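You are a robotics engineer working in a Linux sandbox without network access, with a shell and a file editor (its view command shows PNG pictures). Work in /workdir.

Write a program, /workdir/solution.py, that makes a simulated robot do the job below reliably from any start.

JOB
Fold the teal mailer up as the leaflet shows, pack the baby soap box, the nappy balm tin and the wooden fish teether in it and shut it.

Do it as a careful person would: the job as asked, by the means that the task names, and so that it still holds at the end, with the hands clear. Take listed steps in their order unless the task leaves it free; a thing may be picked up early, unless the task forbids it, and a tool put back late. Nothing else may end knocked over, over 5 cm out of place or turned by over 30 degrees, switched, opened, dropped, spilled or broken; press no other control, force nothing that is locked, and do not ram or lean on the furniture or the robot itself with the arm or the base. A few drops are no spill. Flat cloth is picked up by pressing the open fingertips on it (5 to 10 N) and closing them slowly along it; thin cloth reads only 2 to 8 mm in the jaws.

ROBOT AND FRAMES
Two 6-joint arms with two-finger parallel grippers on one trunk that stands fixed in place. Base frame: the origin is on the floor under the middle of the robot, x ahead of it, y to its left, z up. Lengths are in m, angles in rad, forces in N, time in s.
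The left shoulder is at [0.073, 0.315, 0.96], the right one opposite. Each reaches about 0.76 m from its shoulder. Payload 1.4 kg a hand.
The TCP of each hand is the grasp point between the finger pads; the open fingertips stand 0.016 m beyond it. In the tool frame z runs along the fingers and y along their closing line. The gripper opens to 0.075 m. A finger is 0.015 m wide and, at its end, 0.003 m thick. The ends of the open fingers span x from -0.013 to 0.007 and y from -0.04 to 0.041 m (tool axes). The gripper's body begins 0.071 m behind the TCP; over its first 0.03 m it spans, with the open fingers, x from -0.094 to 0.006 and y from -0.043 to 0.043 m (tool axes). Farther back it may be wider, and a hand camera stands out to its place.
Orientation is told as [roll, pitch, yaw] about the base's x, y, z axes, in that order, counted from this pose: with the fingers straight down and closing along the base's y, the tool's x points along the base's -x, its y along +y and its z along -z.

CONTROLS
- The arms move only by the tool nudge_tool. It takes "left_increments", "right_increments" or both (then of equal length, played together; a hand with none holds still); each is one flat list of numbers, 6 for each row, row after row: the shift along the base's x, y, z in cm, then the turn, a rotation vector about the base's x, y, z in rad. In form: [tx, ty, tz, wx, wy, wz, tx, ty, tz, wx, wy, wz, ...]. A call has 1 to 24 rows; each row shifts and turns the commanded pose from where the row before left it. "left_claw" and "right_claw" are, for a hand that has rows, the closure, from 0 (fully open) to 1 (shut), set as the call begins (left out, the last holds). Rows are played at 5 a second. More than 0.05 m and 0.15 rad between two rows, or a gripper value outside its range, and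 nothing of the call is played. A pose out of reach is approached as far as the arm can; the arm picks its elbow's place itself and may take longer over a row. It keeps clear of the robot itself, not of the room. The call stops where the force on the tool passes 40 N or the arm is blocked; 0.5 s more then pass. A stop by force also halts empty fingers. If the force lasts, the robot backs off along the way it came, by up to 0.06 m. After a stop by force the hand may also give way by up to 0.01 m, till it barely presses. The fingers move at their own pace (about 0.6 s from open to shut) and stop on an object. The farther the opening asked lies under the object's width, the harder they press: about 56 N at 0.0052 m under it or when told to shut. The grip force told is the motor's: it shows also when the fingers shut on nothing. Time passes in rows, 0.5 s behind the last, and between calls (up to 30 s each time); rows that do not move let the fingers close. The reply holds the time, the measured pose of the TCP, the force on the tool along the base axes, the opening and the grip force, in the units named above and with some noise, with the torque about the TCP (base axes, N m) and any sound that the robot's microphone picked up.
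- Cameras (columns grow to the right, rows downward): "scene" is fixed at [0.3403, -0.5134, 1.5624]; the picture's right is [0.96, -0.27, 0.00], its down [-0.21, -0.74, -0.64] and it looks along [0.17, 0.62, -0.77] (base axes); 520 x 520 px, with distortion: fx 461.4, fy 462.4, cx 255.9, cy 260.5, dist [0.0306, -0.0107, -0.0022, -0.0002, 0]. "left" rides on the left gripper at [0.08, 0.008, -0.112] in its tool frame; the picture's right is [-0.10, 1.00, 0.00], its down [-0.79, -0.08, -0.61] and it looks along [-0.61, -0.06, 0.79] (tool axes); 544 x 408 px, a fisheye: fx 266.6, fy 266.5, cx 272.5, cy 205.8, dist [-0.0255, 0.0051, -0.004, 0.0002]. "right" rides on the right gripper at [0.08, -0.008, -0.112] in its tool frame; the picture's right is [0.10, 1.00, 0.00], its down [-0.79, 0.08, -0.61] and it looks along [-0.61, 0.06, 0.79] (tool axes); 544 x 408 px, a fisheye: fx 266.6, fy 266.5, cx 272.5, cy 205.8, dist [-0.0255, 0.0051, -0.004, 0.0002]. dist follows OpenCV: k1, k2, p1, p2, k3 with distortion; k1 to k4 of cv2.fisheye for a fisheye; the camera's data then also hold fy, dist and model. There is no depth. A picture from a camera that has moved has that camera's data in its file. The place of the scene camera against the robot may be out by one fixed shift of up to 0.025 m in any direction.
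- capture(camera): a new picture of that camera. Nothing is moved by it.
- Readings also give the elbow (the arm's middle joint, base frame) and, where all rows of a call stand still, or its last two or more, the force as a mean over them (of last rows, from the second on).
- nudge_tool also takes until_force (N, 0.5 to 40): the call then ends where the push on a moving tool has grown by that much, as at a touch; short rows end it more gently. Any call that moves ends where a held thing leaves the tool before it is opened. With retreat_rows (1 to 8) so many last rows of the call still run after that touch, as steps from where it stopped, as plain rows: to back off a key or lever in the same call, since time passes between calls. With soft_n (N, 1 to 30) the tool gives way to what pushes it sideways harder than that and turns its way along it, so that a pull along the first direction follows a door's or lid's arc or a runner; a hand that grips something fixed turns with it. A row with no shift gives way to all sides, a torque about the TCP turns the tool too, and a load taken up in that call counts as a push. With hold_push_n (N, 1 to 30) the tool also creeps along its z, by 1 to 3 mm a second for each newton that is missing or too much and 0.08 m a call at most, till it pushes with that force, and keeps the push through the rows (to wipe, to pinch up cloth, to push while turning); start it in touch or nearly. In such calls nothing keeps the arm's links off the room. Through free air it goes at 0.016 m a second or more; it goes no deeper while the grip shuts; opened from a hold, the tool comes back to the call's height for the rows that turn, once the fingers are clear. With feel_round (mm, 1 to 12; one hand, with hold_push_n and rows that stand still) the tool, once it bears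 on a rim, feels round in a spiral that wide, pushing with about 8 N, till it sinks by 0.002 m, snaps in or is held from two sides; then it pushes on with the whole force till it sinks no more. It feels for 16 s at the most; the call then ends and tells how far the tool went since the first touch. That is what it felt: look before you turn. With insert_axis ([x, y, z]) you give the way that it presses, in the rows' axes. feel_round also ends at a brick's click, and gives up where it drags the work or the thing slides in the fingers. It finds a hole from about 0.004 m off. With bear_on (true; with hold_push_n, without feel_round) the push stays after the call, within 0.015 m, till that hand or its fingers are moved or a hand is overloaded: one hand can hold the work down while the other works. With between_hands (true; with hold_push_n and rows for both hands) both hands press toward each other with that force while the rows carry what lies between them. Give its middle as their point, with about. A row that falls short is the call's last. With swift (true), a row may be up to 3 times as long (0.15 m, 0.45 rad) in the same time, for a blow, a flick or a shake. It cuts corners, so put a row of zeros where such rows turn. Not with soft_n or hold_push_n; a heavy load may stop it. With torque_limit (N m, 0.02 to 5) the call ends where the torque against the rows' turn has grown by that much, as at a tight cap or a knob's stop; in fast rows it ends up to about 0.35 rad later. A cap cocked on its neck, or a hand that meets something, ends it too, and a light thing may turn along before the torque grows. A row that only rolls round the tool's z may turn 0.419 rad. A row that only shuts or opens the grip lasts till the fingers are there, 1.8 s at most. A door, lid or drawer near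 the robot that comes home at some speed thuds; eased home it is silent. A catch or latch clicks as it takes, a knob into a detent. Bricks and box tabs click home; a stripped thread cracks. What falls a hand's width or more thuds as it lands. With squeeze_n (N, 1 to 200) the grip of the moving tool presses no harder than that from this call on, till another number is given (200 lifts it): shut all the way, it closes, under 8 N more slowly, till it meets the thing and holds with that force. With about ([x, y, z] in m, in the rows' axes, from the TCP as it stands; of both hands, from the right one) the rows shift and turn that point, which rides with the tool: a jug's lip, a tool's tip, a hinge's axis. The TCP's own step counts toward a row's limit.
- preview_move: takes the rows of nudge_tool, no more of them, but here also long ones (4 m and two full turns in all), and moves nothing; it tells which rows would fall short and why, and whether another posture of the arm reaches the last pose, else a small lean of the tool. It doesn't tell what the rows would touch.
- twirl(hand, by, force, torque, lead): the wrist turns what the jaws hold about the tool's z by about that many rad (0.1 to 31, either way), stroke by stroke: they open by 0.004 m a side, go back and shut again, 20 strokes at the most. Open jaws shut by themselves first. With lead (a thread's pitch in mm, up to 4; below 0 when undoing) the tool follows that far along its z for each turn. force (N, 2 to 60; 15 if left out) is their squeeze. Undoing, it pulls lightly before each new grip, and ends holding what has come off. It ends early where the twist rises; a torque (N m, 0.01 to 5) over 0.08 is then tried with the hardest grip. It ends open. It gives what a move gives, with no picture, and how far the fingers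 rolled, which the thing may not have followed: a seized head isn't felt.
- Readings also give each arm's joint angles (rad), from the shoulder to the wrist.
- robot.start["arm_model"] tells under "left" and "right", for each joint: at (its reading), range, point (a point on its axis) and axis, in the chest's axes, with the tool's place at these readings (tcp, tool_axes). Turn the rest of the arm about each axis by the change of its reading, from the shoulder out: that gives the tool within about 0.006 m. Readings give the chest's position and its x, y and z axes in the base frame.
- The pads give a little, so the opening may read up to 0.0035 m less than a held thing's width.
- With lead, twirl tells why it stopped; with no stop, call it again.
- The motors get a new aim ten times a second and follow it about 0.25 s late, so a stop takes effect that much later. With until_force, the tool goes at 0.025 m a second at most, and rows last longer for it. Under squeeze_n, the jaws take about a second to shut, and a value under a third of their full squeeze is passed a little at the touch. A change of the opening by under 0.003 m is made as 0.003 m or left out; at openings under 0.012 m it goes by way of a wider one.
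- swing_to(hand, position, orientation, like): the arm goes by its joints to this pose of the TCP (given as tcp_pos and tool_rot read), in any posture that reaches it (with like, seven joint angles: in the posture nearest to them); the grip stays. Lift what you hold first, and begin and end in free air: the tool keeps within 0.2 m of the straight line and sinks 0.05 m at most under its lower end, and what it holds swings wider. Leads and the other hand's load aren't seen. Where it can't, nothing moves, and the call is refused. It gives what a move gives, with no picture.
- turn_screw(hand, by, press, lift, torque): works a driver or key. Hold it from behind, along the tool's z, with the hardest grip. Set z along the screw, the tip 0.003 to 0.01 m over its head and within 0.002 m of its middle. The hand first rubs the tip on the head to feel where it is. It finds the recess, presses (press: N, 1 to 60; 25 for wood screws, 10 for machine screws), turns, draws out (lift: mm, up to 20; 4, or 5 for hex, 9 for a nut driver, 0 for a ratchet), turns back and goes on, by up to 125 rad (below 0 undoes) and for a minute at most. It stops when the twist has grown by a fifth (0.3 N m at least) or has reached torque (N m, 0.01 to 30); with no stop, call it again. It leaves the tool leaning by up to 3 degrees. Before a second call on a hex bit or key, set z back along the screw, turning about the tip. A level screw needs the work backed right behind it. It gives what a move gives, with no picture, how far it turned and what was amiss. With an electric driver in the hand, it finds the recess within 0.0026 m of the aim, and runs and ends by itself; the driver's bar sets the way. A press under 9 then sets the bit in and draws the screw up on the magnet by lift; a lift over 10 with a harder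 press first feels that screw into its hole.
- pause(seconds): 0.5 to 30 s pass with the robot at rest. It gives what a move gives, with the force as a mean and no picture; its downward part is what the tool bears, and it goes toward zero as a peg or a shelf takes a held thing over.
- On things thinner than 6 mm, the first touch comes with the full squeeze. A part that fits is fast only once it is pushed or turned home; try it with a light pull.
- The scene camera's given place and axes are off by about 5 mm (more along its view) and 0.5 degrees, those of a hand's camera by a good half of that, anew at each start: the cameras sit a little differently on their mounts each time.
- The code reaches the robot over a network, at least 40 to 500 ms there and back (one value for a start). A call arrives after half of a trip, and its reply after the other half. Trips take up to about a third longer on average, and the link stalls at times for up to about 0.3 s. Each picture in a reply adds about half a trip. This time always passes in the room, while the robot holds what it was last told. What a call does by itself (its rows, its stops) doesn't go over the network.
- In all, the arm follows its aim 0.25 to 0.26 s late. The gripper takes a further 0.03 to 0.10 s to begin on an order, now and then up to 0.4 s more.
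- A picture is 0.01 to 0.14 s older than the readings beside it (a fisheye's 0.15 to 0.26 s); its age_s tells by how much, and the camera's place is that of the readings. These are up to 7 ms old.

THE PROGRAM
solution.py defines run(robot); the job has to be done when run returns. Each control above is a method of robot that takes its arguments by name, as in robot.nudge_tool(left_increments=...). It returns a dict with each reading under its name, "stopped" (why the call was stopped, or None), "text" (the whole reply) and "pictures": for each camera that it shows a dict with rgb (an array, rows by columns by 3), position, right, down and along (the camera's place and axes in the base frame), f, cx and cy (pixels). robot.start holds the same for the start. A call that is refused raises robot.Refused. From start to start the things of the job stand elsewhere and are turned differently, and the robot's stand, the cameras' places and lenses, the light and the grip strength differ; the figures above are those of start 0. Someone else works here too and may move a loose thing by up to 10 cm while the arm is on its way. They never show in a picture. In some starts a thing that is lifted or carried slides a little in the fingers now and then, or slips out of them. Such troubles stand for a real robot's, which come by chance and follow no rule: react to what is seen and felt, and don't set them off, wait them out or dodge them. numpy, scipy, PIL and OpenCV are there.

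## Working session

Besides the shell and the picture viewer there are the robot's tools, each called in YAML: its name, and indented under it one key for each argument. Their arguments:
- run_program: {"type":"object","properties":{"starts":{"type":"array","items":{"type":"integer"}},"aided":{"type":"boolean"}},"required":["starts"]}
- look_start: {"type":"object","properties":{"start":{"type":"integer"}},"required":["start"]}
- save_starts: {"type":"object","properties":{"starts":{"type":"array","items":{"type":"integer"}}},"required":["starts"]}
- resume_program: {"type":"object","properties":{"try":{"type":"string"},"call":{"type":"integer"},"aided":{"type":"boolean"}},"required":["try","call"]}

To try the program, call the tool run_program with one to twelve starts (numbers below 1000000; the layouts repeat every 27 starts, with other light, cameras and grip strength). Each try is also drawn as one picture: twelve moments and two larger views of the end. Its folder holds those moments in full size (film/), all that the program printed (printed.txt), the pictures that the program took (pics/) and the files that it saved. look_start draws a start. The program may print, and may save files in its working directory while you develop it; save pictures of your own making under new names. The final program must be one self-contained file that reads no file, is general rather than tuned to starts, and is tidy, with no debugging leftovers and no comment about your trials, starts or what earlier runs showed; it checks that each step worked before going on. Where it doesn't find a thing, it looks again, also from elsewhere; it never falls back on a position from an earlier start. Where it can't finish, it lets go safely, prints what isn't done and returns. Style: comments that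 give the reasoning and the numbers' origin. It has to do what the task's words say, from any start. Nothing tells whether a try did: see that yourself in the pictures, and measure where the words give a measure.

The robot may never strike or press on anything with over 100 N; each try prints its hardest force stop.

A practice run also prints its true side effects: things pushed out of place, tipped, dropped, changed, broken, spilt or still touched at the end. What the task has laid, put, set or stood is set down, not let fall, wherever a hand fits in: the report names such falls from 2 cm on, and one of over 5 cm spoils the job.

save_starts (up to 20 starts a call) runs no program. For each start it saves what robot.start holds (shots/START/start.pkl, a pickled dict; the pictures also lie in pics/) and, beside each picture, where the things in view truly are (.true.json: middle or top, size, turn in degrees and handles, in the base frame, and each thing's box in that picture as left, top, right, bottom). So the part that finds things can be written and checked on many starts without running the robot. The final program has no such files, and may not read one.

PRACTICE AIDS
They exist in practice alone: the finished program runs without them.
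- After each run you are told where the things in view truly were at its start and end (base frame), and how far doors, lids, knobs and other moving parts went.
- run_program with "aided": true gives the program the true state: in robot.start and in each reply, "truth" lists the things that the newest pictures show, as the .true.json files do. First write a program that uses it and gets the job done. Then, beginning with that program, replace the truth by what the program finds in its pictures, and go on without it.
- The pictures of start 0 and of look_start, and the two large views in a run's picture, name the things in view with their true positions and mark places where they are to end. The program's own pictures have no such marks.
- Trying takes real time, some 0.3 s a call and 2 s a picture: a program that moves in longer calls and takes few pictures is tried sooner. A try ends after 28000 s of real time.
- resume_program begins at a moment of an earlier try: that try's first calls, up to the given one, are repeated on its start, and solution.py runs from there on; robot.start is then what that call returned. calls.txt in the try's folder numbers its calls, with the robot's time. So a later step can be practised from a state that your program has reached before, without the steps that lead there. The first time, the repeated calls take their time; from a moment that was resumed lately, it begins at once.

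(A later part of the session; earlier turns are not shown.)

```bash
cd /workdir && cat src/p6_fold.py
```

```text
# ----------------------------------------------------------------------------------- folding
# A crease springs back by 13 degrees and by two fifths of the rest, so each is folded far beyond
# its place, or else held there by the next panel.

OVERVIEW = pose((160, -50, 180), -90, 5)  # sees the whole mailer, from beside the raised lid
WORKPLACE = on_table(410, 0, -90)  # for the mailer, once its walls stand
BY_THE_WING = pose((180, 110, 100), -90, 10, 10)


def look(rig, hand, spreads, M=OVERVIEW, slide=8, guesses=({},)):
    """Measure the mailer's place and the creases named in `spreads` from the pose M.

    `guesses` are the states that it may be in, each as the angles that differ from those known.
    """
    if M is not None:
        hand.fly(M)
    view = rig.view(hand)
    fit = max((measure(view, rig.box, {**rig.angles, **guess}, spreads, slide) for guess in guesses),
              key=lambda fit: fit.score)
    if not fit.good(0.5):
        raise Failed('the mailer does not look as it should')
    rig.box, rig.angles = fit.box, fit.angles
    return fit


def by_wing(angle, radius, level, side):
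    """Shut fingertips on a circle round the crease of the flat lid's wing."""
    return pose((92.3, 172, level) + ry(-angle) @ (radius, 0, 0), -90, 17, side)


def lift_wing(rig):
    """Raise a lid wing, which is short enough to be rubbed up, as a handle for the back wall."""
    hand = rig.right
    look(rig, hand, {'wing right': 10})
    rig.left.press_on(pose((-10, 165, 4), -20, 40), 20)
    # Pressed against the cut edge, 49 mm from the crease, the fingertips take it up by friction.
    hand.fly(by_wing(0, 58, 40, 12), jaws=0)
    level = hand.touch(by_wing(0, 58, 0, 12), 3)[2, 3]
    hand.move((by_wing(0, 47, level, 12), (-3, 0, -3)), step=3)
    edge = hand.tip()[0] - 92.3
    hand.move((by_wing(0, edge, level, 12), (-10, 0, -2)))
    hand.move(*[(by_wing(a, edge, level, 12), ry(-a) @ (-10, 0, 0)) for a in range(7, 43, 7)], step=3)
    hand.move(by_wing(42, edge + 10, level, 12), by_wing(42, edge + 14, level + 20, 12), step=6)
    # That leaves a gap under it, for a leaning hand to go in and sweep it over.
    hand.travel(by_wing(30, 70, 0, 45))
    level = hand.touch(by_wing(0, 57, 0, 45), 2)[2, 3]
    hand.move((by_wing(0, 44, level, 45), (0, 0, -1)), step=4)
    hand.move(*[by_wing(a, r, level, 45) for a, r in ((15, 41), (30, 39), (50, 37), (98, 36))], step=5)
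    hand.move(*[by_wing(a, r, level, 45) for a, r in ((70, 36), (40, 38), (35, 70))], step=8)
    rig.angles['wing right'] = 48
    look(rig, hand, {'wing right': 20}, BY_THE_WING)
    if rig.angles['wing right'] < 30:
        raise Failed('the lid wing has not come up')


def on_wing(back, lid, wing, lean, out=0):
    """A fork on the wing, its tips 20 mm from the crease; `lean` swings the hand in its plane."""
    grip = pose((124.3 + out, 168, 0), -90, lean, 90)
    return panel('wing right', back, lid, wing) @ backed(grip, -12)


# Back wall, lid, wing and lean on the way over: the lid trails, as its crease bends under the pull.
OVER_THE_BACK = [(18, -3, 44, 17), (38, -12, 40, 14), (58, -24, 34, 5), (80, -35, 26, -8),
                 (100, -42, 16, -18), (120, -47, 6, -24), (140, -52, -4, -28),
                 (155, -58, -12, -28), (168, -66, -16, -28), (176, -72, -16, -28)]


def raise_back(rig):
    """Pull the lid by its wing right over the floor, which leaves the back wall standing."""
    hand = rig.right
    rig.left.press_on(pose((20, -38, 4), 0, 15, -45), 22)
    look(rig, hand, {'wing right': 8, **dict.fromkeys(rig.angles, 8)}, BY_THE_WING, slide=4)
    back, lid, wing = [rig.angles.get(name, 0) for name in ('back', 'lid', 'wing right')]
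    keys = [key for key in OVER_THE_BACK if key[0] > back + 10]
    hand.fly(on_wing(back, lid, wing, keys[0][3], 45), jaws=20)
    hand.move(on_wing(back, lid, wing, keys[0][3]), step=6)
    hand.pinch('lid wing')
    push, aside = FREE, 0
    for key in keys + keys[-1:]:
        rig.angles.update(back=max(back, key[0] / 2), lid=key[1] / 2)  # if it were let go here
        push = hand.follow(shift(on_wing(*key), aside, 0, 0), push * (0, 1, 1), most=24)
        # Along the crease the hand gives way, or it would drag the blank from under the other.
        aside += 0.25 * hand.force()[0] * (abs(hand.force()[0]) > 3)
        if not hand.holds_card():
            raise Failed('the lid wing slipped out of the fingers')
    hand.move((shift(on_wing(150, -58, -10, -26), aside, 0, 0), push / 3),
              shift(on_wing(120, -44, 5, -22), aside, 0, 0), on_wing(100, -36, 25, -14),
              on_wing(90, -33, 45, -5))
    hand.withdraw(25, 45)
    rig.angles.update({'back': 85, 'lid': -25, 'wing right': 10,
                       'back ear right': -40, 'back ear left': -40})
    look(rig, hand, {'back': 10, 'lid': 10, 'wing right': 15, 'back ear right': 20, 'back ear left': 20})
    if rig.angles['back'] < 74:
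        raise Failed('the back wall does not stand')


def on_front(front, height=36):
    """A fork on the front wall, `height` from its crease, leaning out to the hand's own side."""
    return panel('front', front) @ pose((45, -54 - height, 0), 0, 30, -90)


def tipped(angle, v):
    """The mailer tipped backwards over the line at v on the table."""
    return about((0, v, 0), rx(-angle))


def lift_front(rig, hand, tipper):
    """Tip the mailer by its lid, take the front wall as it comes off the table, and stand it up."""
    front = rig.angles['front']
    hand.fly(pose((190, -30, 190), 0, 25, -20), jaws=64)
    on_lid = apply(panel('lid', rig.angles['back'], rig.angles['lid']), [(0, 190, 45), (0, 190, 3)])
    tipper.move(shift(tipper.goal(), 0, 0, 12))
    tipper.travel(pose((0, 10, 90), 0, 15, -45), pose(on_lid[0], 0, 15, -45))
    # The back ears stand out behind the wall, so the mailer rolls over a line 30 mm behind it.
    # Of the fingers' 55 degrees, about 15 go into the creases.
    tipper.move(*[pose(apply(tipped(a, 85), on_lid[1]), 0, 15 + a / 5.5, a / 2.2 - 45)
                  for a in range(0, 56, 11)], step=8)
    angles = {**rig.angles, 'back': rig.angles['back'] - 9, 'lid': rig.angles['lid'] - 5,
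              'back ear right': -25, 'back ear left': -25}
    view, spreads = rig.view(hand), {'back': 5, 'lid': 5, 'back ear right': 10, 'back ear left': 10}
    fit = max((Fit(view, shift(rig.box @ tipped(a, 85), slid, 0, 0), angles, spreads, 1e-3, (8, 3))
               for a in (30, 38, 46) for slid in (0, 12)), key=lambda fit: fit.score)
    if not fit.good(0.6):
        raise Failed('the mailer is not tipped as it should be')
    mailer = inverse(rig.box) @ fit.error @ fit.box
    hand.travel(mailer @ on_front(front, 92))
    hand.move(mailer @ on_front(front, 33))
    hand.pinch('front wall')
    tipper.move(backed(tipper.goal(), 50), step=12)
    tipper.travel(pose((200, 30, 200), -20, 20, -20))
    rig.box, rig.angles = WORKPLACE, {**angles, 'front': 60, 'back': 79, 'lid': -28}
    hand.move(*[shift(tipped(tilt, 54) @ on_front(max(front, angle)), 0, 0, z) for tilt, angle, z in
                ((45, 0, 25), (35, 25, 20), (22, 55, 12), (8, 80, 8), (0, 90, 12))])


def raise_front(rig):
    """Fold the front wall beyond upright, and go on holding it."""
    hand = rig.right
    look(rig, hand, {'front': 10, 'back': 5, 'lid': 5})
    if rig.angles['front'] < 45:
        lift_front(rig, hand, rig.left)
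    else:
        hold_front(rig, hand)
    height = hand.touch(on_front(90), 8)[2, 3] - HALF
    hand.move((on_front(105, height), (0, 2, -8)), (on_front(118, height), (0, 4, -8)), step=6)
    hand.move((on_front(90, height), (0, 0, -10)))
    rig.angles['front'] = 89
    look(rig, rig.left, {'front': 5, 'back': 8, 'lid': 8, 'wing right': 8, 'back ear right': 15,
                         'back ear left': 15}, slide=12)
    if not hand.holds_card() or rig.angles['front'] < 75:
        raise Failed('the front wall does not stand')


def astray(rig):
    return norm((rig.box - WORKPLACE)[:3, 3]) > 30 or abs(wrap(yaw_of(rig.box) + 90)) > 12


def hold_front(rig, hand):
    """Take the front wall and press it down, so that the other hand can work on the far side."""
    if hand.holds_card():
        return
    other = rig.other(hand)
    if other.holds_card():
        other.withdraw(24, 50)
    other.rest()
    look(rig, hand, {'front': 5, 'back': 5, 'lid': 5})
    hand.fly(on_front(rig.angles['front'], 95), jaws=30)
    hand.move(on_front(rig.angles['front']))
    hand.pinch('front wall')
    if astray(rig):  # the next move then takes the mailer along
        rig.box = WORKPLACE
        hand.move(shift(on_front(89), 0, 0, 3), step=6)
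    hand.touch(on_front(89), 10)
    rig.angles['front'] = 89


def bring_back(rig, hand):
    """Slide a mailer that has strayed to where it is in reach, unless the lid bars the way."""
    if astray(rig) and rig.angles['lid'] < 8 and not rig.other(hand).holds_card():
        hold_front(rig, hand)
        hand.withdraw(24, 50)
        look(rig, hand, {'lid': 5}, slide=12)


def by_front_ear(angle, out=36, up=22):
    """Shut fingertips behind the front ear, `out` from its crease and `up` from the floor."""
    point = apply(panel('front ear right', 90, angle), (99.8 + out, -54 - up, -4))
    return pose(point, -90, np.interp(angle, [0, 165], [25, -5]), 45)


def by_back_ear(angle, back, up=24):
    """The same for the back ear; the hand leans more and more to stay clear of the lid."""
    point = apply(panel('back ear right', back, angle), (133.8, 54 + up, -4))
    turns = [0, 45, 90, 135, 165]
    return pose(point, -90, np.interp(angle, turns, [0, 10, 25, 40, 45]),
                np.interp(angle, turns, [48, 46, 40, 25, 20]))


def fold_ears(rig, hand):
    """Sweep each ear flat against its wall, from where it springs back to a right angle."""
    side = hand.side
    hold_front(rig, rig.other(hand))
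    look(rig, hand, {'front': 3, 'back': 5, 'lid': 5, 'back ear' + side: 15})
    back = max(80, rig.angles['back'])
    hand.fly(shift(by_front_ear(-25), 20, 0, 70), jaws=0)
    hand.move(by_front_ear(-25), step=15)
    hand.move(*map(by_front_ear, np.linspace(0, 172, 9)))
    hand.move(*map(by_front_ear, (130, 100, 75)), shift(by_front_ear(70), 20, 0, 60), step=15)
    behind = by_back_ear(-45, back, 26)
    hand.travel(pose((180, 40, 80), -90, 5, 45), shift(behind, 40, 15, 30))
    hand.move(behind, step=15)
    hand.move(*[by_back_ear(a, min(88, back + 4)) for a in np.linspace(-25, 172, 11)],
              (by_back_ear(172, min(88, back + 4)), (0, 2 * (back > 86), 0)))
    hand.move(*[by_back_ear(a, back) for a in (130, 100, 70)], step=15)
    if back < 86:  # the wall has been pushed over a little: set it up again from behind
        hand.move(*[pose(p, -90, 0, 60) for p in ((135, 45, 40), (135, 85, 40), (85, 83, 45))], step=15)
        hand.move(pose((85, 62, 46), -90, 0, 60), (pose((85, 58, 46), -90, 0, 60), (0, -3, 0)), step=6)
        hand.move(pose((85, 74, 45), -90, 0, 60), step=3)
        hand.move(pose((140, 78, 55), -90, 0, 60), step=15)
    # An ear that the hand has brushed outwards would stop the side wall from rising.
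    hand.move(pose((160, 10, 55), -90, 10, 45), by_front_ear(30, 28, 32), step=15)
    hand.move(by_front_ear(80, 28, 32), by_front_ear(115, 28, 32))
    hand.move(by_front_ear(70, 28, 32), pose((160, -30, 70), -90, 10, 40))
    rig.angles.update({'front ear' + side: 86, 'back ear' + side: 84})
    look(rig, hand, {'front': 3, 'back': 5, 'lid': 5, 'front ear' + side: 10, 'back ear' + side: 10},
         pose((170, -20, 110), -90, 10, 20))
    if min(rig.angles['front ear' + side], rig.angles['back ear' + side]) < 60:
        raise Failed('a%s ear has not stayed folded' % side)


# A rolled side wall's outer, top and inner crease: sprung open, stuck on its tabs, and locked.
SPRUNG, STUCK, LOCKED = (52, 50, 55), (90, 70, 107), (90, 90, 90)


def side_wall(side, outer, top, inner):
    return {'outer' + side: outer, 'top' + side: top, 'inner' + side: inner}


def by_inner_wall(outer, top, inner, side, jaws=0, out=38):
    """The inboard fingertip on the inner wall's back, `out` from its crease."""
    point = apply(panel('inner right', outer, top, inner), (168.1 + out, -10, -3))
    R = attitude(-90, 15, side)
    return at(point + R[:, 1] * np.sign(R[0, 1]) * jaws / 2, R)


def raise_side(rig, hand):
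    """Lift the side wall, stand it against the ears and bend its upper half in over them."""
    holder, side = rig.other(hand), hand.side
    held = at(holder.tip(), holder.goal()[:3, :3])

    def rolled(angle, press):
        return about((105, 0, 0), ry(angle)) @ held, (0, 0, -press)

    # Rolling the mailer by 8 degrees, which leaves no fold, lifts this side's end off the table.
    hand.fly(pose((250, -10, 70), -90, 10, 45), jaws=0)
    hand.move(pose((242, -10, 7), -90, 10, 45))
    holder.move(rolled(4, 10), rolled(8, 10))
    hand.move(pose((208, -10, 7), -90, 10, 45), pose((208, -10, 17), -90, 10, 45))
    holder.move(rolled(4, 10), rolled(0, 18))
    rig.box = shift(rig.box, *holder.axes() @ ((holder.tip() - held[:3, 3]) * (1, 1, 0)))
    hand.move(by_inner_wall(25, 0, 0, 45), by_inner_wall(40, 0, 0, 40))
    # The inboard finger folds, and the outboard one keeps the outer wall from bulging.
    hand.move(by_inner_wall(55, 0, 0, 30, 44), jaws=44, step=7)
    hand.move(by_inner_wall(75, 0, 0, 25, 44), by_inner_wall(92, 0, 0, 20, 44))
    rig.angles.update({**side_wall(side, 87, 7, 6), 'front ear' + side: 89, 'back ear' + side: 89})
    look(rig, hand, {'front': 3, 'back': 3, 'lid': 3, 'outer' + side: 5}, None, slide=5)
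    if rig.angles['outer' + side] < 75:
        raise Failed('the%s side wall has not come up' % side)
    hand.move(by_inner_wall(92, 0, 0, 20, 22, 32), jaws=22, step=3)
    hand.move(*[by_inner_wall(*key, 22, 30) for key in
                ((90, 25, 10, 15), (90, 45, 22, 8), (90, 58, 33, 0))], step=6)
    rig.angles.update(side_wall(side, *SPRUNG))
    # As they open, the inboard finger pulls the wall upright and the outboard one gets past it.
    hand.move(over_side(50, 66, 68), jaws=68, step=2)
    hand.move(over_side(52, 47, 68), step=6)


def over_side(u, z, jaws, side=0):
    """The fingers astride the side wall, with the inboard fingertip at u and z."""
    R = attitude(-90, 18, side)
    return at((u, -10, z) + R[:, 1] * np.sign(R[0, 1]) * jaws / 2, R)


def gather_side(hand):
    """Get the fingers round a side wall that has been rolled before and has sprung open."""
    def by_outer_wall(outer, side, jaws):
        R = attitude(-90, 15, side)
        point = apply(panel('outer right', outer), (141, -10, -2))
        return at(point - R[:, 1] * np.sign(R[0, 1]) * jaws / 2, R)

    hand.fly(backed(by_outer_wall(35, 50, 75), 70), jaws=75)
    hand.move(*[by_outer_wall(*key, 75) for key in ((35, 50), (55, 48), (72, 40), (88, 25))])
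    hand.move(by_outer_wall(88, 12, 58), jaws=58, step=5)


def roll_side(rig, hand):
    """Roll the side wall over the ears and squeeze it shut, so that its tabs click home."""
    side = hand.side
    hold_front(rig, rig.other(hand))
    if rig.angles.get('inner' + side, 0) < 20:
        rig.heard = ''
        raise_side(rig, hand)
    else:
        gather_side(hand)
    # Only a push close to the narrow top strip folds it far enough to press the tabs down later.
    for key in ((64, 55, 48, 12), (80, 62, 31, 25), (88, 65, 20, 38)):
        hand.move(over_side(*key), jaws=key[2], step=4)
    hand.move((over_side(88, 60, 20, 38), (-1, 0, -10)), (over_side(88, 56, 20, 38), (-1, 0, -20)), step=4)
    hand.move(over_side(80, 56, 31, 22), jaws=31, step=4)
    hand.move((over_side(79, 37, 31), (0, 0, -4)), (over_side(75, 14, 31), (0, 0, -2)), step=4)
    # The tabs ride up on the floor, and would jam under a grip above 25 mm or one that bears down.
    hand.move(over_side(82, 17, 23), jaws=23, step=3)
    hand.move(over_side(90, 20, 15), jaws=15, step=3)
    # The squeeze brings them over the slots, but they would skip back as it ends. Rocking makes
    # the pads slip, so that they walk down and drag the tabs in.
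    hand.grip(0, squeeze_n=13)
    for _ in range(3):
        M = at(hand.tip(), hand.goal()[:3, :3])
        if 'click' not in rig.heard and M[2, 3] > 8:
            hand.move((M, (0, 0, -20)), (about(M[:3, 3], rx(18)) @ M, (0, 0, -22)), (M, (0, 0, -22)), step=5)
    hand.relax()
    u, v, _ = hand.tip()
    hand.grip(26, squeeze_n=200)
    hand.move(pose((u, v, 80), -90, 20), step=20)
    # Turned across the top strip, the fingertips are sure to bear on its inner edge.
    hand.move(pose((u - 1, -5, 75), -55, -2), jaws=0)
    M = hand.touch(pose((u - 1, -5, 63), -55, -2), 20)
    if M[2, 3] > 57 and abs(hand.tip()[0] - M[0, 3]) < 6:  # else the wall has sprung open
        hand.move((M, (0, 0, -31)))
    hand.move(shift(M, 0, 0, 30))
    if 'click' not in rig.heard:
        look(rig, hand, {'back': 5, 'lid': 5, **side_wall(side, 4, 4, 4)}, slide=4,
             guesses=[side_wall(side, *state) for state in (SPRUNG, STUCK)])
        raise Failed('the%s side wall has not locked' % side)
    rig.angles.update(side_wall(side, *LOCKED), back=89)
    look(rig, hand, {'back': 5, 'lid': 5})
```

```bash
cd /workdir && cat src/p5_table.py src/p8_close.py
```

```text
# ------------------------------------------------------------------- getting the table ready

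# The fingers hide what lies beyond them, so the far part of the table takes a leaning hand.
LOOKOUTS = [pose((360, -50, 230), -90), pose((370, 70, 220), -90, 22),
            pose((210, -50, 240), -90), pose((220, 70, 240), -90, 22), pose((500, 0, 220), -90, 15)]
# Postures like those of the folding, turned far enough to tell each joint's error from the rest.
POSTURES = [pose((130, -50, 200), -90), pose((60, 0, 130), -90), pose((110, 40, 85), -90, 40, 20),
            pose((150, 60, 75), -90, 0, 60), pose((40, 130, 75), -90, 30, 80),
            pose((60, 40, 90), -135, 20), pose((100, 100, 75), -20, 35),
            pose((60, -50, 75), 0, 30, -55), pose((30, 60, 170), 0, 25, -10)]
GRIP_LEVEL = 5   # fingertips this far above a thing's foot
PACK_LEAN = 28   # lifts the gripper's broad back over the mailer's back wall
GRIP_LEANS = (-12, 0, 14, PACK_LEAN, 40)


def sight_blank(rig, hand):
    """Measure the flat blank from where the hand is, if that is over it, or from the lookouts."""
    for lookout in [None] * bool(hand.goal()[0, 3] < 230) + POSTURES[:1] + LOOKOUTS[2::-1]:
        if lookout is not None:
            rig.other(hand).rest()
            hand.rise(130)
            hand.fly(hand.fixed(lookout))
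        if rig.calibration.sight(hand, rig.view(hand)):
            return rig.calibration.blank
    raise Failed('the flat mailer is not to be seen')


def calibrate(rig):
    for hand in rig.hands:
        hand.fly(REST, jaws=0)
    for hand in rig.hands:
        hand.fly(hand.fixed(POSTURES[0]))
        x, y, _ = apply(sight_blank(rig, hand), MIDDLE)
        rig.box = on_table(np.clip(x - 45, 370, 420), np.clip(y, -60, 80), -90)
        seen = 0
        for M in POSTURES[1:]:
            if hand.margin(M) > 0:
                hand.fly(M)
                seen += rig.calibration.sight(hand, rig.view(hand))
        hand.rest()
        if seen < 4:
            raise Failed('too few pictures calibrate the %s arm' % hand.name)
    # Far enough out to lie on the table, as it did, and near enough to be reached.
    rig.box = on_table(np.clip(x - 90, 378, 410), 0, -90)


def apart(rig, thing, M):
    """How far M is from the nearest other thing; soap and fish pass for each other in a picture."""
    return min([norm((M - other.pose)[:2, 3]) for other in rig.things
                if other is not thing and other.pose is not None] + [np.inf])


def find_things(rig):
    """Look from one lookout after another until each thing has been seen."""
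    for lookout in LOOKOUTS:
        for hand in rig.hands:
            sought = [thing for thing in rig.things if thing.pose is None]
            if sought and hand.margin(hand.fixed(lookout)) > 0:
                hand.rise(130)
                hand.fly(hand.fixed(lookout), jaws=0)
                view = rig.view(hand)
                hand.rest()
                near = np.array([500, view.pose[1, 3], TABLE])
                hits = [(*thing.seek(view, near, 290), thing) for thing in sought]
                for score, M, thing in sorted(hits, key=lambda hit: -hit[0]):
                    if score > 0.88 and apart(rig, thing, M) > 45:
                        thing.pose = M
    missing = [thing.name for thing in rig.things if thing.pose is None]
    if missing:
        for thing in rig.things:  # it may lie where another is believed to be
            thing.pose = thing.pose if thing.packed else None
        raise Failed('the %s is not to be seen' % ' and the '.join(missing))


def hand_for(rig, point):
    return rig.left if point[1] > rig.box[1, 3] else rig.right


def finger_room(hand, thing, G):
    """How far the open fingertips at the grip G stay from the other things."""
    tips = apply(hand.to_base(G), block((-8, 8), (-43, 43), [0]))
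    return min([-cv2.pointPolygonTest(np.float32(other.outline), (x, y), True)
                for other in hand.rig.things if other is not thing and other.pose is not None
                for x, y, _ in apply(inverse(other.pose), tips)] + [np.inf])


def best_grip(hand, thing, leans=GRIP_LEANS):
    """A grip across the thing's narrow side that is free and well within reach, or None."""
    M = hand.to_own(thing.pose)
    grips = [(min(0.3, hand.margin(G, shift(G, 0, 0, 70)), finger_room(hand, thing, G) / 60)
              - abs(lean - PACK_LEAN) / 500 - abs(wrap(azimuth + 90)) / 5000, G)
             for azimuth in (range(0, 360, 15) if thing.round else yaw_of(M) + np.array([0, 180]))
             for lean in leans for G in [pose(apply(M, (thing.waist, 0, GRIP_LEVEL)), azimuth, lean)]]
    margin, G = max(grips, key=lambda grip: grip[0])
    return G if margin > 0.04 else None


def pull_pose(hand, thing):
    """Fingertips on a thing's top, leaning to the shoulder; past 43 degrees the pads lift off."""
    M = hand.to_own(thing.pose)
    way = (hand.to_own(at(hand.arm.points[0])) - M)[:3, 3]
    azimuth = np.degrees(np.arctan2(way[1], way[0]))
    return max((pose(apply(M, (x, 0, thing.HEIGHT + 3)), azimuth, lean)
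                for lean in (38, 43) for x in (0, -24, 24)),
               key=lambda M: min(0.1, hand.margin(M)))


def pull_closer(hand, thing):
    M = pull_pose(hand, thing)
    way = 70 * rz(yaw_of(M))[:, 0]
    hand.fly(shift(M, 0, 0, 40), jaws=12)
    M = hand.touch(M, 6)
    hand.move((shift(M, *way), (0, 0, -6)), step=6)
    hand.move(shift(M, *way + (0, 0, 40)))
    thing.pose = shift(thing.pose, *hand.axes() @ (0.8 * way))


def sight_thing(rig, hand, thing, G):
    """The thing's pose, seen from just above the grip G or more steeply; None if it isn't seen."""
    for lookout in shift(G, 0, 0, 70), pose(G[:3, 3] + (0, 0, 100), yaw_of(G), -8):
        if hand.margin(lookout) > 0:
            hand.fly(lookout, jaws=75)
            score, M = thing.seek(rig.view(hand), thing.pose[:3, 3], 130)
            # A weak match is believed if it falls just where the thing was seen before.
            moved = norm((M - thing.pose)[:3, 3])
            if score > np.interp(moved, [5, 15], [0.45, 0.88]) and apart(rig, thing, M) > 45:
                return M
    return None


def pick(rig, thing, leans):
    """Take the thing up, after a last look from close by. Return the hand, or None."""
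    for _ in range(12):
        lost = thing.pose is None
        if lost:
            find_things(rig)
        hand = hand_for(rig, thing.pose[:3, 3])
        G = best_grip(hand, thing, leans)
        if G is None and len(leans) == 1:
            return None
        rig.other(hand).rest()
        hand.rise(75)
        was, seen = thing.pose, sight_thing(rig, hand, thing, pull_pose(hand, thing) if G is None else G)
        # Glare may hide it from close by; then the place where it has just been found will do.
        thing.pose = was if seen is None and lost else seen
        if thing.pose is None or norm((thing.pose - was)[:3, 3]) > 12:
            continue
        G = best_grip(hand, thing, leans)
        if G is None:
            if len(leans) > 1:
                pull_closer(hand, thing)
            continue
        if norm(turn_between(G, hand.goal())) > 0.2:
            hand.fly(shift(G, 0, 0, 70))
        hand.move(shift(G, 0, 0, 30), G, step=12)
        if hand.force()[2] < 9:  # more would be a finger standing on the thing
            hand.grip(0, squeeze_n=40)
            if abs(hand.opening() - thing.width) < 9:
                rig.carried = hand, thing, inverse(hand.aim) @ thing.pose
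                return hand
            hand.grip(75, squeeze_n=200)
    raise Failed('the %s could not be picked up' % thing.name)


def release(rig):
    """Open the carrying hand just enough, and note where that leaves the thing."""
    hand, thing, in_hand = rig.carried
    M, rig.carried = hand.place() @ in_hand, None
    thing.pose = on_table(*M[:2, 3], yaw_of(M))
    hand.grip(thing.width + 12, squeeze_n=200)


def stroke(blank, goal, share):
    """The blank's pose a share of the way to the goal, turning about its middle."""
    return blend(blank @ at(MIDDLE), goal @ at(MIDDLE), share) @ inverse(at(MIDDLE))


def room_for(rig, thing, M, swept):
    """How far a thing at M stays from the folding hands, the sliding blank and the other things."""
    rim = apply(M, np.c_[thing.outline, np.zeros(len(thing.outline))])
    u, v, _ = apply(inverse(rig.box), rim).T
    # The gripper's body comes down to the things' height up to 335 mm beside the side walls.
    return min(np.maximum(np.abs(u) - np.where(v < 90, 335, 270), v - 300).min(),
               np.linalg.norm(rim[:, None] - swept, axis=2).min() - 25, apart(rig, thing, M) - 95)


def parking_grip(rig, hand, thing, swept, lean):
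    """The grip at the free place nearest the middle, where the table is surest to be, or None."""
    for y in range(280, 520, 15):
        for x in range(565, 400, -30):
            M = on_table(x, -y * hand.flip[0, 0], 0)
            G = pose(hand.to_own(M)[:3, 3] + (0, 0, GRIP_LEVEL), -90, lean)
            if room_for(rig, thing, M, swept) > 8 and hand.margin(G, shift(G, 0, 0, 70)) > 0.04:
                return G
    return None


def park(rig, thing, swept):
    """Move a thing to a free place, lying so that it is easy to take. It is carried low."""
    hand = pick(rig, thing, GRIP_LEANS)
    G = parking_grip(rig, hand, thing, swept, -np.degrees(np.arcsin(hand.goal()[2, 0])))
    if G is not None:
        hand.rise(35)
        hand.fly(shift(G, 0, 0, 30))
        hand.move(G)
    release(rig)
    hand.rise(75)


def pull_lane(rig, thing):
    """The ground that a thing will be pulled over, which is none if it can be gripped."""
    hand = hand_for(rig, thing.pose[:3, 3])
    if thing.packed or best_grip(hand, thing) is not None:
        return np.zeros((0, 3))
    x, y, _ = hand.arm.points[0] - thing.pose[:3, 3]
    return apply(on_table(*thing.pose[:2, 3], np.degrees(np.arctan2(y, x))),
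                 block(range(0, 181, 20), (-35, 0, 35), [0]))


def make_room(rig, swept):
    """Park what lies in the way or is hard to take; tell whether anything was moved."""
    moved = False
    for thing in sorted(rig.things, key=lambda thing: (len(pull_lane(rig, thing)), thing.pose[0, 3])):
        hand = hand_for(rig, thing.pose[:3, 3])
        clear = np.vstack([swept] + [pull_lane(rig, other) for other in rig.things if other is not thing])
        awkward = best_grip(hand, thing, [PACK_LEAN]) is None or room_for(rig, thing, thing.pose, clear) < 0
        if awkward and not thing.packed and parking_grip(rig, hand, thing, clear, PACK_LEAN) is not None:
            attempt(rig, park, thing, clear)
            moved = True
    return moved


def press_poses(hand, blank, turn, moves):
    """Fingertip poses 80 mm from the blank's middle, as it is slid by `moves` and turned."""
    shares, arm = np.linspace(-0.5, 0.5, 6), 80 * hand.axes()[:, 0]
    points = [hand.to_own(at(apply(blank, MIDDLE) + (t + 0.5) * moves + rz(turn * t) @ arm))[:3, 3]
              for t in shares]
    azimuths = -90 + hand.flip[0, 0] * turn * shares  # the pads would brake the turn otherwise
    # The hand leads and the fingertips trail: pushed ahead, they would dig in or skip.
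    u, v, _ = (points[-1] - points[0]) / norm(points[-1] - points[0])
    return max(([pose((*p[:2], 2 * HALF), azimuth, back - 20 * v, side + 8 * u)
                 for p, azimuth in zip(points, azimuths)]
                for back, side in ((4, 4), (14, 4), (14, 18), (28, 18), (28, 35))),
               key=lambda path: min(0.12, hand.margin(path[0], path[-1], shift(path[-1], 0, 0, 50))))


def drag(rig, turn, moves):
    """One stroke with both hands' fingertips pressed on the blank."""
    paths = {hand: press_poses(hand, rig.calibration.blank, turn, moves) for hand in rig.hands}
    for hand in rig.hands:
        hand.rise(75)
    rig.play({hand: hand.plan(hand.arc(shift(path[0], 0, 0, 45)), 35)
              for hand, path in paths.items()}, dict.fromkeys(rig.hands, 0))
    for hand, path in paths.items():
        level = hand.touch(path[0], 7)[2, 3] - path[0][2, 3]
        path = [shift(M, 0, 0, level) for M in path]
        ways = np.gradient([M[:3, 3] for M in path], axis=0)
        # The soft wrists have to be led by about the friction that they will meet.
        paths[hand] = [(M, 4 * way / norm(way) - (0, 0, 7)) for M, way in zip(path, ways)]
        paths[hand] += [(path[-1], (0, 0, -3)), shift(path[-1], 0, 0, 40)]
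    rig.play({hand: hand.plan(keys, 6) for hand, keys in paths.items()}, {})
    rig.play({hand: hand.plan(hand.arc(hand.fixed(pose((140, -30, 150), -90, 5))), 30)
              for hand in rig.hands}, {})


def slide_blank(rig):
    """Clear the way, and drag the blank to the working place stroke by stroke."""
    rims = np.vstack([EDGE_POINT[::3], block(range(-80, 81, 40), range(-80, 241, 40), [0])])
    find_things(rig)
    for _ in range(16):
        blank = sight_blank(rig, rig.right)
        moves = apply(rig.box, MIDDLE) - apply(blank, MIDDLE)
        turn = wrap(yaw_of(rig.box) - yaw_of(blank))
        if make_room(rig, np.vstack([apply(stroke(blank, rig.box, t), rims)
                                     for t in np.linspace(0, 1, 13)])):
            continue
        if norm(moves) < 12 and abs(turn) < 3:
            rig.box = blank
            return
        if moves[0] > 25:  # it has crept towards the table's edge: first push it back
            turn = 0
        share = 1 / max(1, abs(turn) / 40, norm(moves) / 120)  # the hands have to stay apart
        turn, moves = share * turn, share * moves
        drag(rig, 1.3 * turn, 1.1 * moves)  # the fingertips slip by about that much
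        rig.calibration.blank = shift(blank @ about(MIDDLE, rz(turn)), *moves)
        rig.calibration.forget_blank()
    raise Failed('the mailer could not be slid into place')


# ----------------------------------------------------------------------------------- closing

LID_VIEW = {'back': 2, 'lid': 8, 'tuck': 12, 'wing right': 8, 'wing left': 8}


def lid_frame(lid):
    """x along the lid's crease, y up the lid, z out of its inner face."""
    return panel('lid', 89, lid) @ at((0, 111.9, 0))


def hold_side(rig, hand):
    """Press a side wall down, clear of the lid's way, unless the hand does so already."""
    if not hand.push.any():
        look(rig, hand, LID_VIEW)
        bring_back(rig, hand)
        hand.press_on(pose((102.5, -22, 61), -90, 10, 35), 20)


def on_tuck(lid, tuck, out=12):
    """A fork on the tuck flap, its tips `out` from the crease."""
    return panel('tuck', 89, lid, tuck) @ pose((25, 216.6 + out, 0), 0, 30, 90)


def pinch_tuck(rig, hand):
    """Take the flap from above; a flap that leans back is set upright by the closing fingers."""
    look(rig, hand, LID_VIEW)
    lid, tuck = rig.angles['lid'], rig.angles.get('tuck', 0)
    upright = max(tuck, 10 - lid)
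    fork = shift(on_tuck(lid, upright), 0, (on_tuck(lid, tuck, 30) - on_tuck(lid, upright, 30))[1, 3], 0)
    hand.fly(backed(fork, 65), jaws=64)
    hand.move(fork, step=15)
    hand.move(on_tuck(lid, upright), jaws=20)
    hand.pinch('tuck flap')


def by_lid(lid, u, up, ahead):
    """Fingertips that come from the side and close across the lid."""
    return lid_frame(lid) @ pose((u, up, ahead), 0, 62, 90)


def behind_wing(lid, wing, out=38, jaws=50):
    """The front fingertip on the wing's back, `out` from its crease."""
    u, _, ahead = (92.3, 0, 0) + ry(-wing) @ (out, 0, -3)
    return by_lid(lid, u, 58, ahead - jaws / 2)


def fold_wing(rig, hand):
    """While the other hand holds the lid, sweep the wing round and squeeze it flat against it."""
    holder, name = rig.other(hand), 'wing' + hand.side
    if holder.goal()[2, 3] < 100 and holder.holds_card():
        holder.withdraw(24, 50)
    if hand.holds_card():
        hand.withdraw(30, 70)
    pull = rig.angles['lid'] < -15
    if pull:  # a lid that leans far back is out of the wing hand's reach
        hold_side(rig, hand)
    else:
        hand.rest()
    pinch_tuck(rig, holder)
    if pull:
        push = FREE
        for _ in range(2):
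            push = holder.follow(on_tuck(8, 0), push)
        rig.angles.update({'lid': 0, 'tuck': 10})
        hand.move(shift(hand.goal(), 20, 0, 30))
    look(rig, hand, LID_VIEW, pose((190, -40, 150), -90, 10, 20))
    lid = rig.angles['lid'] + 6
    hand.fly(behind_wing(lid, -14, 80), jaws=50)
    hand.move(*[behind_wing(lid, wing) for wing in (-28, 0, 25, 50, 75, 100, 125, 145)])
    hand.move(by_lid(lid, 66, 54, 6), jaws=16, step=5)
    hand.move(by_lid(lid, 84, 56, 14), jaws=44)
    hand.move(by_lid(lid, 125, 70, 20), by_lid(lid, 170, 100, 30))
    rig.angles[name] = 86
    look(rig, hand, LID_VIEW, pose((190, -40, 150), -90, 10, 20))
    if rig.angles[name] < 75:
        raise Failed('the%s wing has not stayed folded' % hand.side)


def fold_tuck(rig):
    """Crank the flap far over while the lid gives way backwards, which keeps the wrist in range."""
    hand = rig.right
    hold_side(rig, rig.left)
    if not hand.holds_card():
        pinch_tuck(rig, hand)
    hand.move(*[on_tuck(*key) for key in ((-10, 30), (-30, 70), (-42, 105), (-52, 132))])
    hand.move(on_tuck(-30, 100), on_tuck(0, 70))
    hand.withdraw(30, 70)
    rig.angles.update({'lid': -10, 'tuck': 67})
    look(rig, hand, LID_VIEW)
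    if rig.angles['tuck'] < 50:
        raise Failed('the tuck flap has not stayed folded')


NEAR_HOLDER = -30  # where the lid is worked; farther off, the mailer swings round the holding hand
FROM_BEHIND = pose((60, 100, 75), 0, 38)  # shows the lid's front edge against the table
# The lid at rest, and with its flap inside, which then slides down the front wall.
LID_STATES = [{'lid': lid, 'tuck': tuck} for lid, tuck in
              ((42, 70), (62, 102), (70, 100), (77, 98), (83, 95), (89, 90))]


def behind_lid(lid, jaws=0, side=0, up=75, back=28):
    """The rear fingertip on the lid's back, `up` from its crease."""
    R = attitude(0, back, side)
    rear = apply(lid_frame(lid), (NEAR_HOLDER, up, -3))
    return at(rear - R[:, 1] * np.sign(R[1, 1]) * jaws / 2, R)


def astride(lid, tuck, out, tilt, jaws):
    """The front fingertip on the flap's back, `out` from its crease, the other beyond the corner."""
    R = attitude(0, 28, -tilt)
    front = apply(panel('tuck', 89, lid, tuck), (NEAR_HOLDER, 216.6 + out, -2))
    return at(front + R[:, 1] * np.sign(R[1, 1]) * jaws / 2, R)


def lower_lid(rig, hand):
    """Push the lid nearly shut once, so that it comes to rest half way."""
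    def by_corner(lid):
        return behind_lid(lid, up=92, back=np.interp(lid, [0, 50], [40, 25]))

    behind = by_corner(rig.angles['lid'] - 11)
    hand.fly(shift(behind, 185, 0, 40), jaws=0)
    hand.move(shift(behind, 125, 0, 10), behind, step=15)
    push = FREE
    for lid in (5, 20, 35, 50, 65, 80):
        if lid > rig.angles['lid']:
            push = hand.follow(by_corner(lid), push, most=8)
    hand.move(*map(by_corner, (60, 40, 20)))
    hand.rise(185)
    rig.angles.update({'lid': 42, 'tuck': 67})
    look(rig, hand, LID_VIEW)
    if rig.angles['lid'] < 28:
        raise Failed('the lid has not come down')


def tuck_in(rig, hand):
    """Squeeze the flap in under the lid, and lower it behind the front wall."""
    lid = min(55, rig.angles['lid'] + rig.angles['back'] - 89)
    ready = astride(lid, rig.angles['tuck'], 44, 0, 75)
    hand.fly(shift(ready, 0, 0, 45), jaws=75)
    hand.move(ready)
    # One finger folds the flap until the corner is a sharp wedge; a blunt one would slip away
    # downwards from a squeeze. The pushes are what the crease takes at each angle.
    for tuck, tilt, jaws, push in ((85, 3, 70, 1.5), (102, 8, 62, 2), (116, 14, 54, 3), (126, 20, 44, 3)):
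        inward = panel('tuck', 89, 45, tuck)[:3, 2]
        hand.move((astride(45, tuck, 37, tilt, jaws), push * inward), jaws=jaws, step=6)
    hand.move((astride(46, 130, 37, 24, 35), (0, 2, 0)), jaws=35, step=6)
    hand.move((astride(47, 132, 37, 27, 28), (0, 1, 0)), jaws=28, step=6)
    look(rig, hand, LID_VIEW, None, guesses=[{'lid': 48, 'tuck': 130}, {'lid': 58, 'tuck': 120}])
    rig.angles.update({'lid': 42, 'tuck': 70})  # if it were let go here
    hand.move(*[(astride(lid, 130, 37, lid - 22, 28), (0, 0, -2)) for lid in (54, 60, 67)], step=6)
    if hand.lag() > 20:
        raise Failed('the tuck flap has not gone in')
    for key in ((68, 120, 35, 38, 35), (69, 108, 33, 28, 44)):
        hand.move((astride(*key), (0, -0.5, -2)), jaws=key[-1], step=6)
    hand.move((behind_lid(75, 52, -15), (0, 0, -2)), jaws=52, step=6)
    hand.move((behind_lid(79, 60), (0, 0, -2)), jaws=60, step=6)


def see_lid(rig, hand):
    """Few of the lid's edges show when it is nearly shut, so its state is told by the outline."""
    hand.rise(165)
    hand.fly(shift(FROM_BEHIND, 0, 0, 90), jaws=0)
    fit = look(rig, hand, {}, FROM_BEHIND, guesses=LID_STATES)
    rig.angles.update(min(LID_STATES, key=lambda state: fit.stray_pixels({**fit.angles, **state})))
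    hand.rise(185)


def shut_lid(rig):
    """Bring the lid down, get the flap in and press the lid home, from wherever it stands."""
    hand = rig.right
    if rig.angles['lid'] >= 28:
        see_lid(rig, hand)
    if rig.angles['lid'] < 55:
        hold_side(rig, rig.left)
        if rig.angles['lid'] < 28:
            lower_lid(rig, hand)
        tuck_in(rig, hand)
        rig.left.withdraw(0, 60)
        rig.left.rest()
    else:
        hand.fly(shift(behind_lid(rig.angles['lid'], 60), 0, 0, 30), jaws=60)
    for lid, press in ((82, 3), (90, 3), (90, 12)):
        hand.move((behind_lid(lid, 60), (0, 0, -press)), step=6)
        if hand.lag() > 16:
            raise Failed('the lid does not go down')
    see_lid(rig, hand)
    if rig.angles['lid'] < 86:
        raise Failed('the lid has not stayed shut')
    hand.rest()
```

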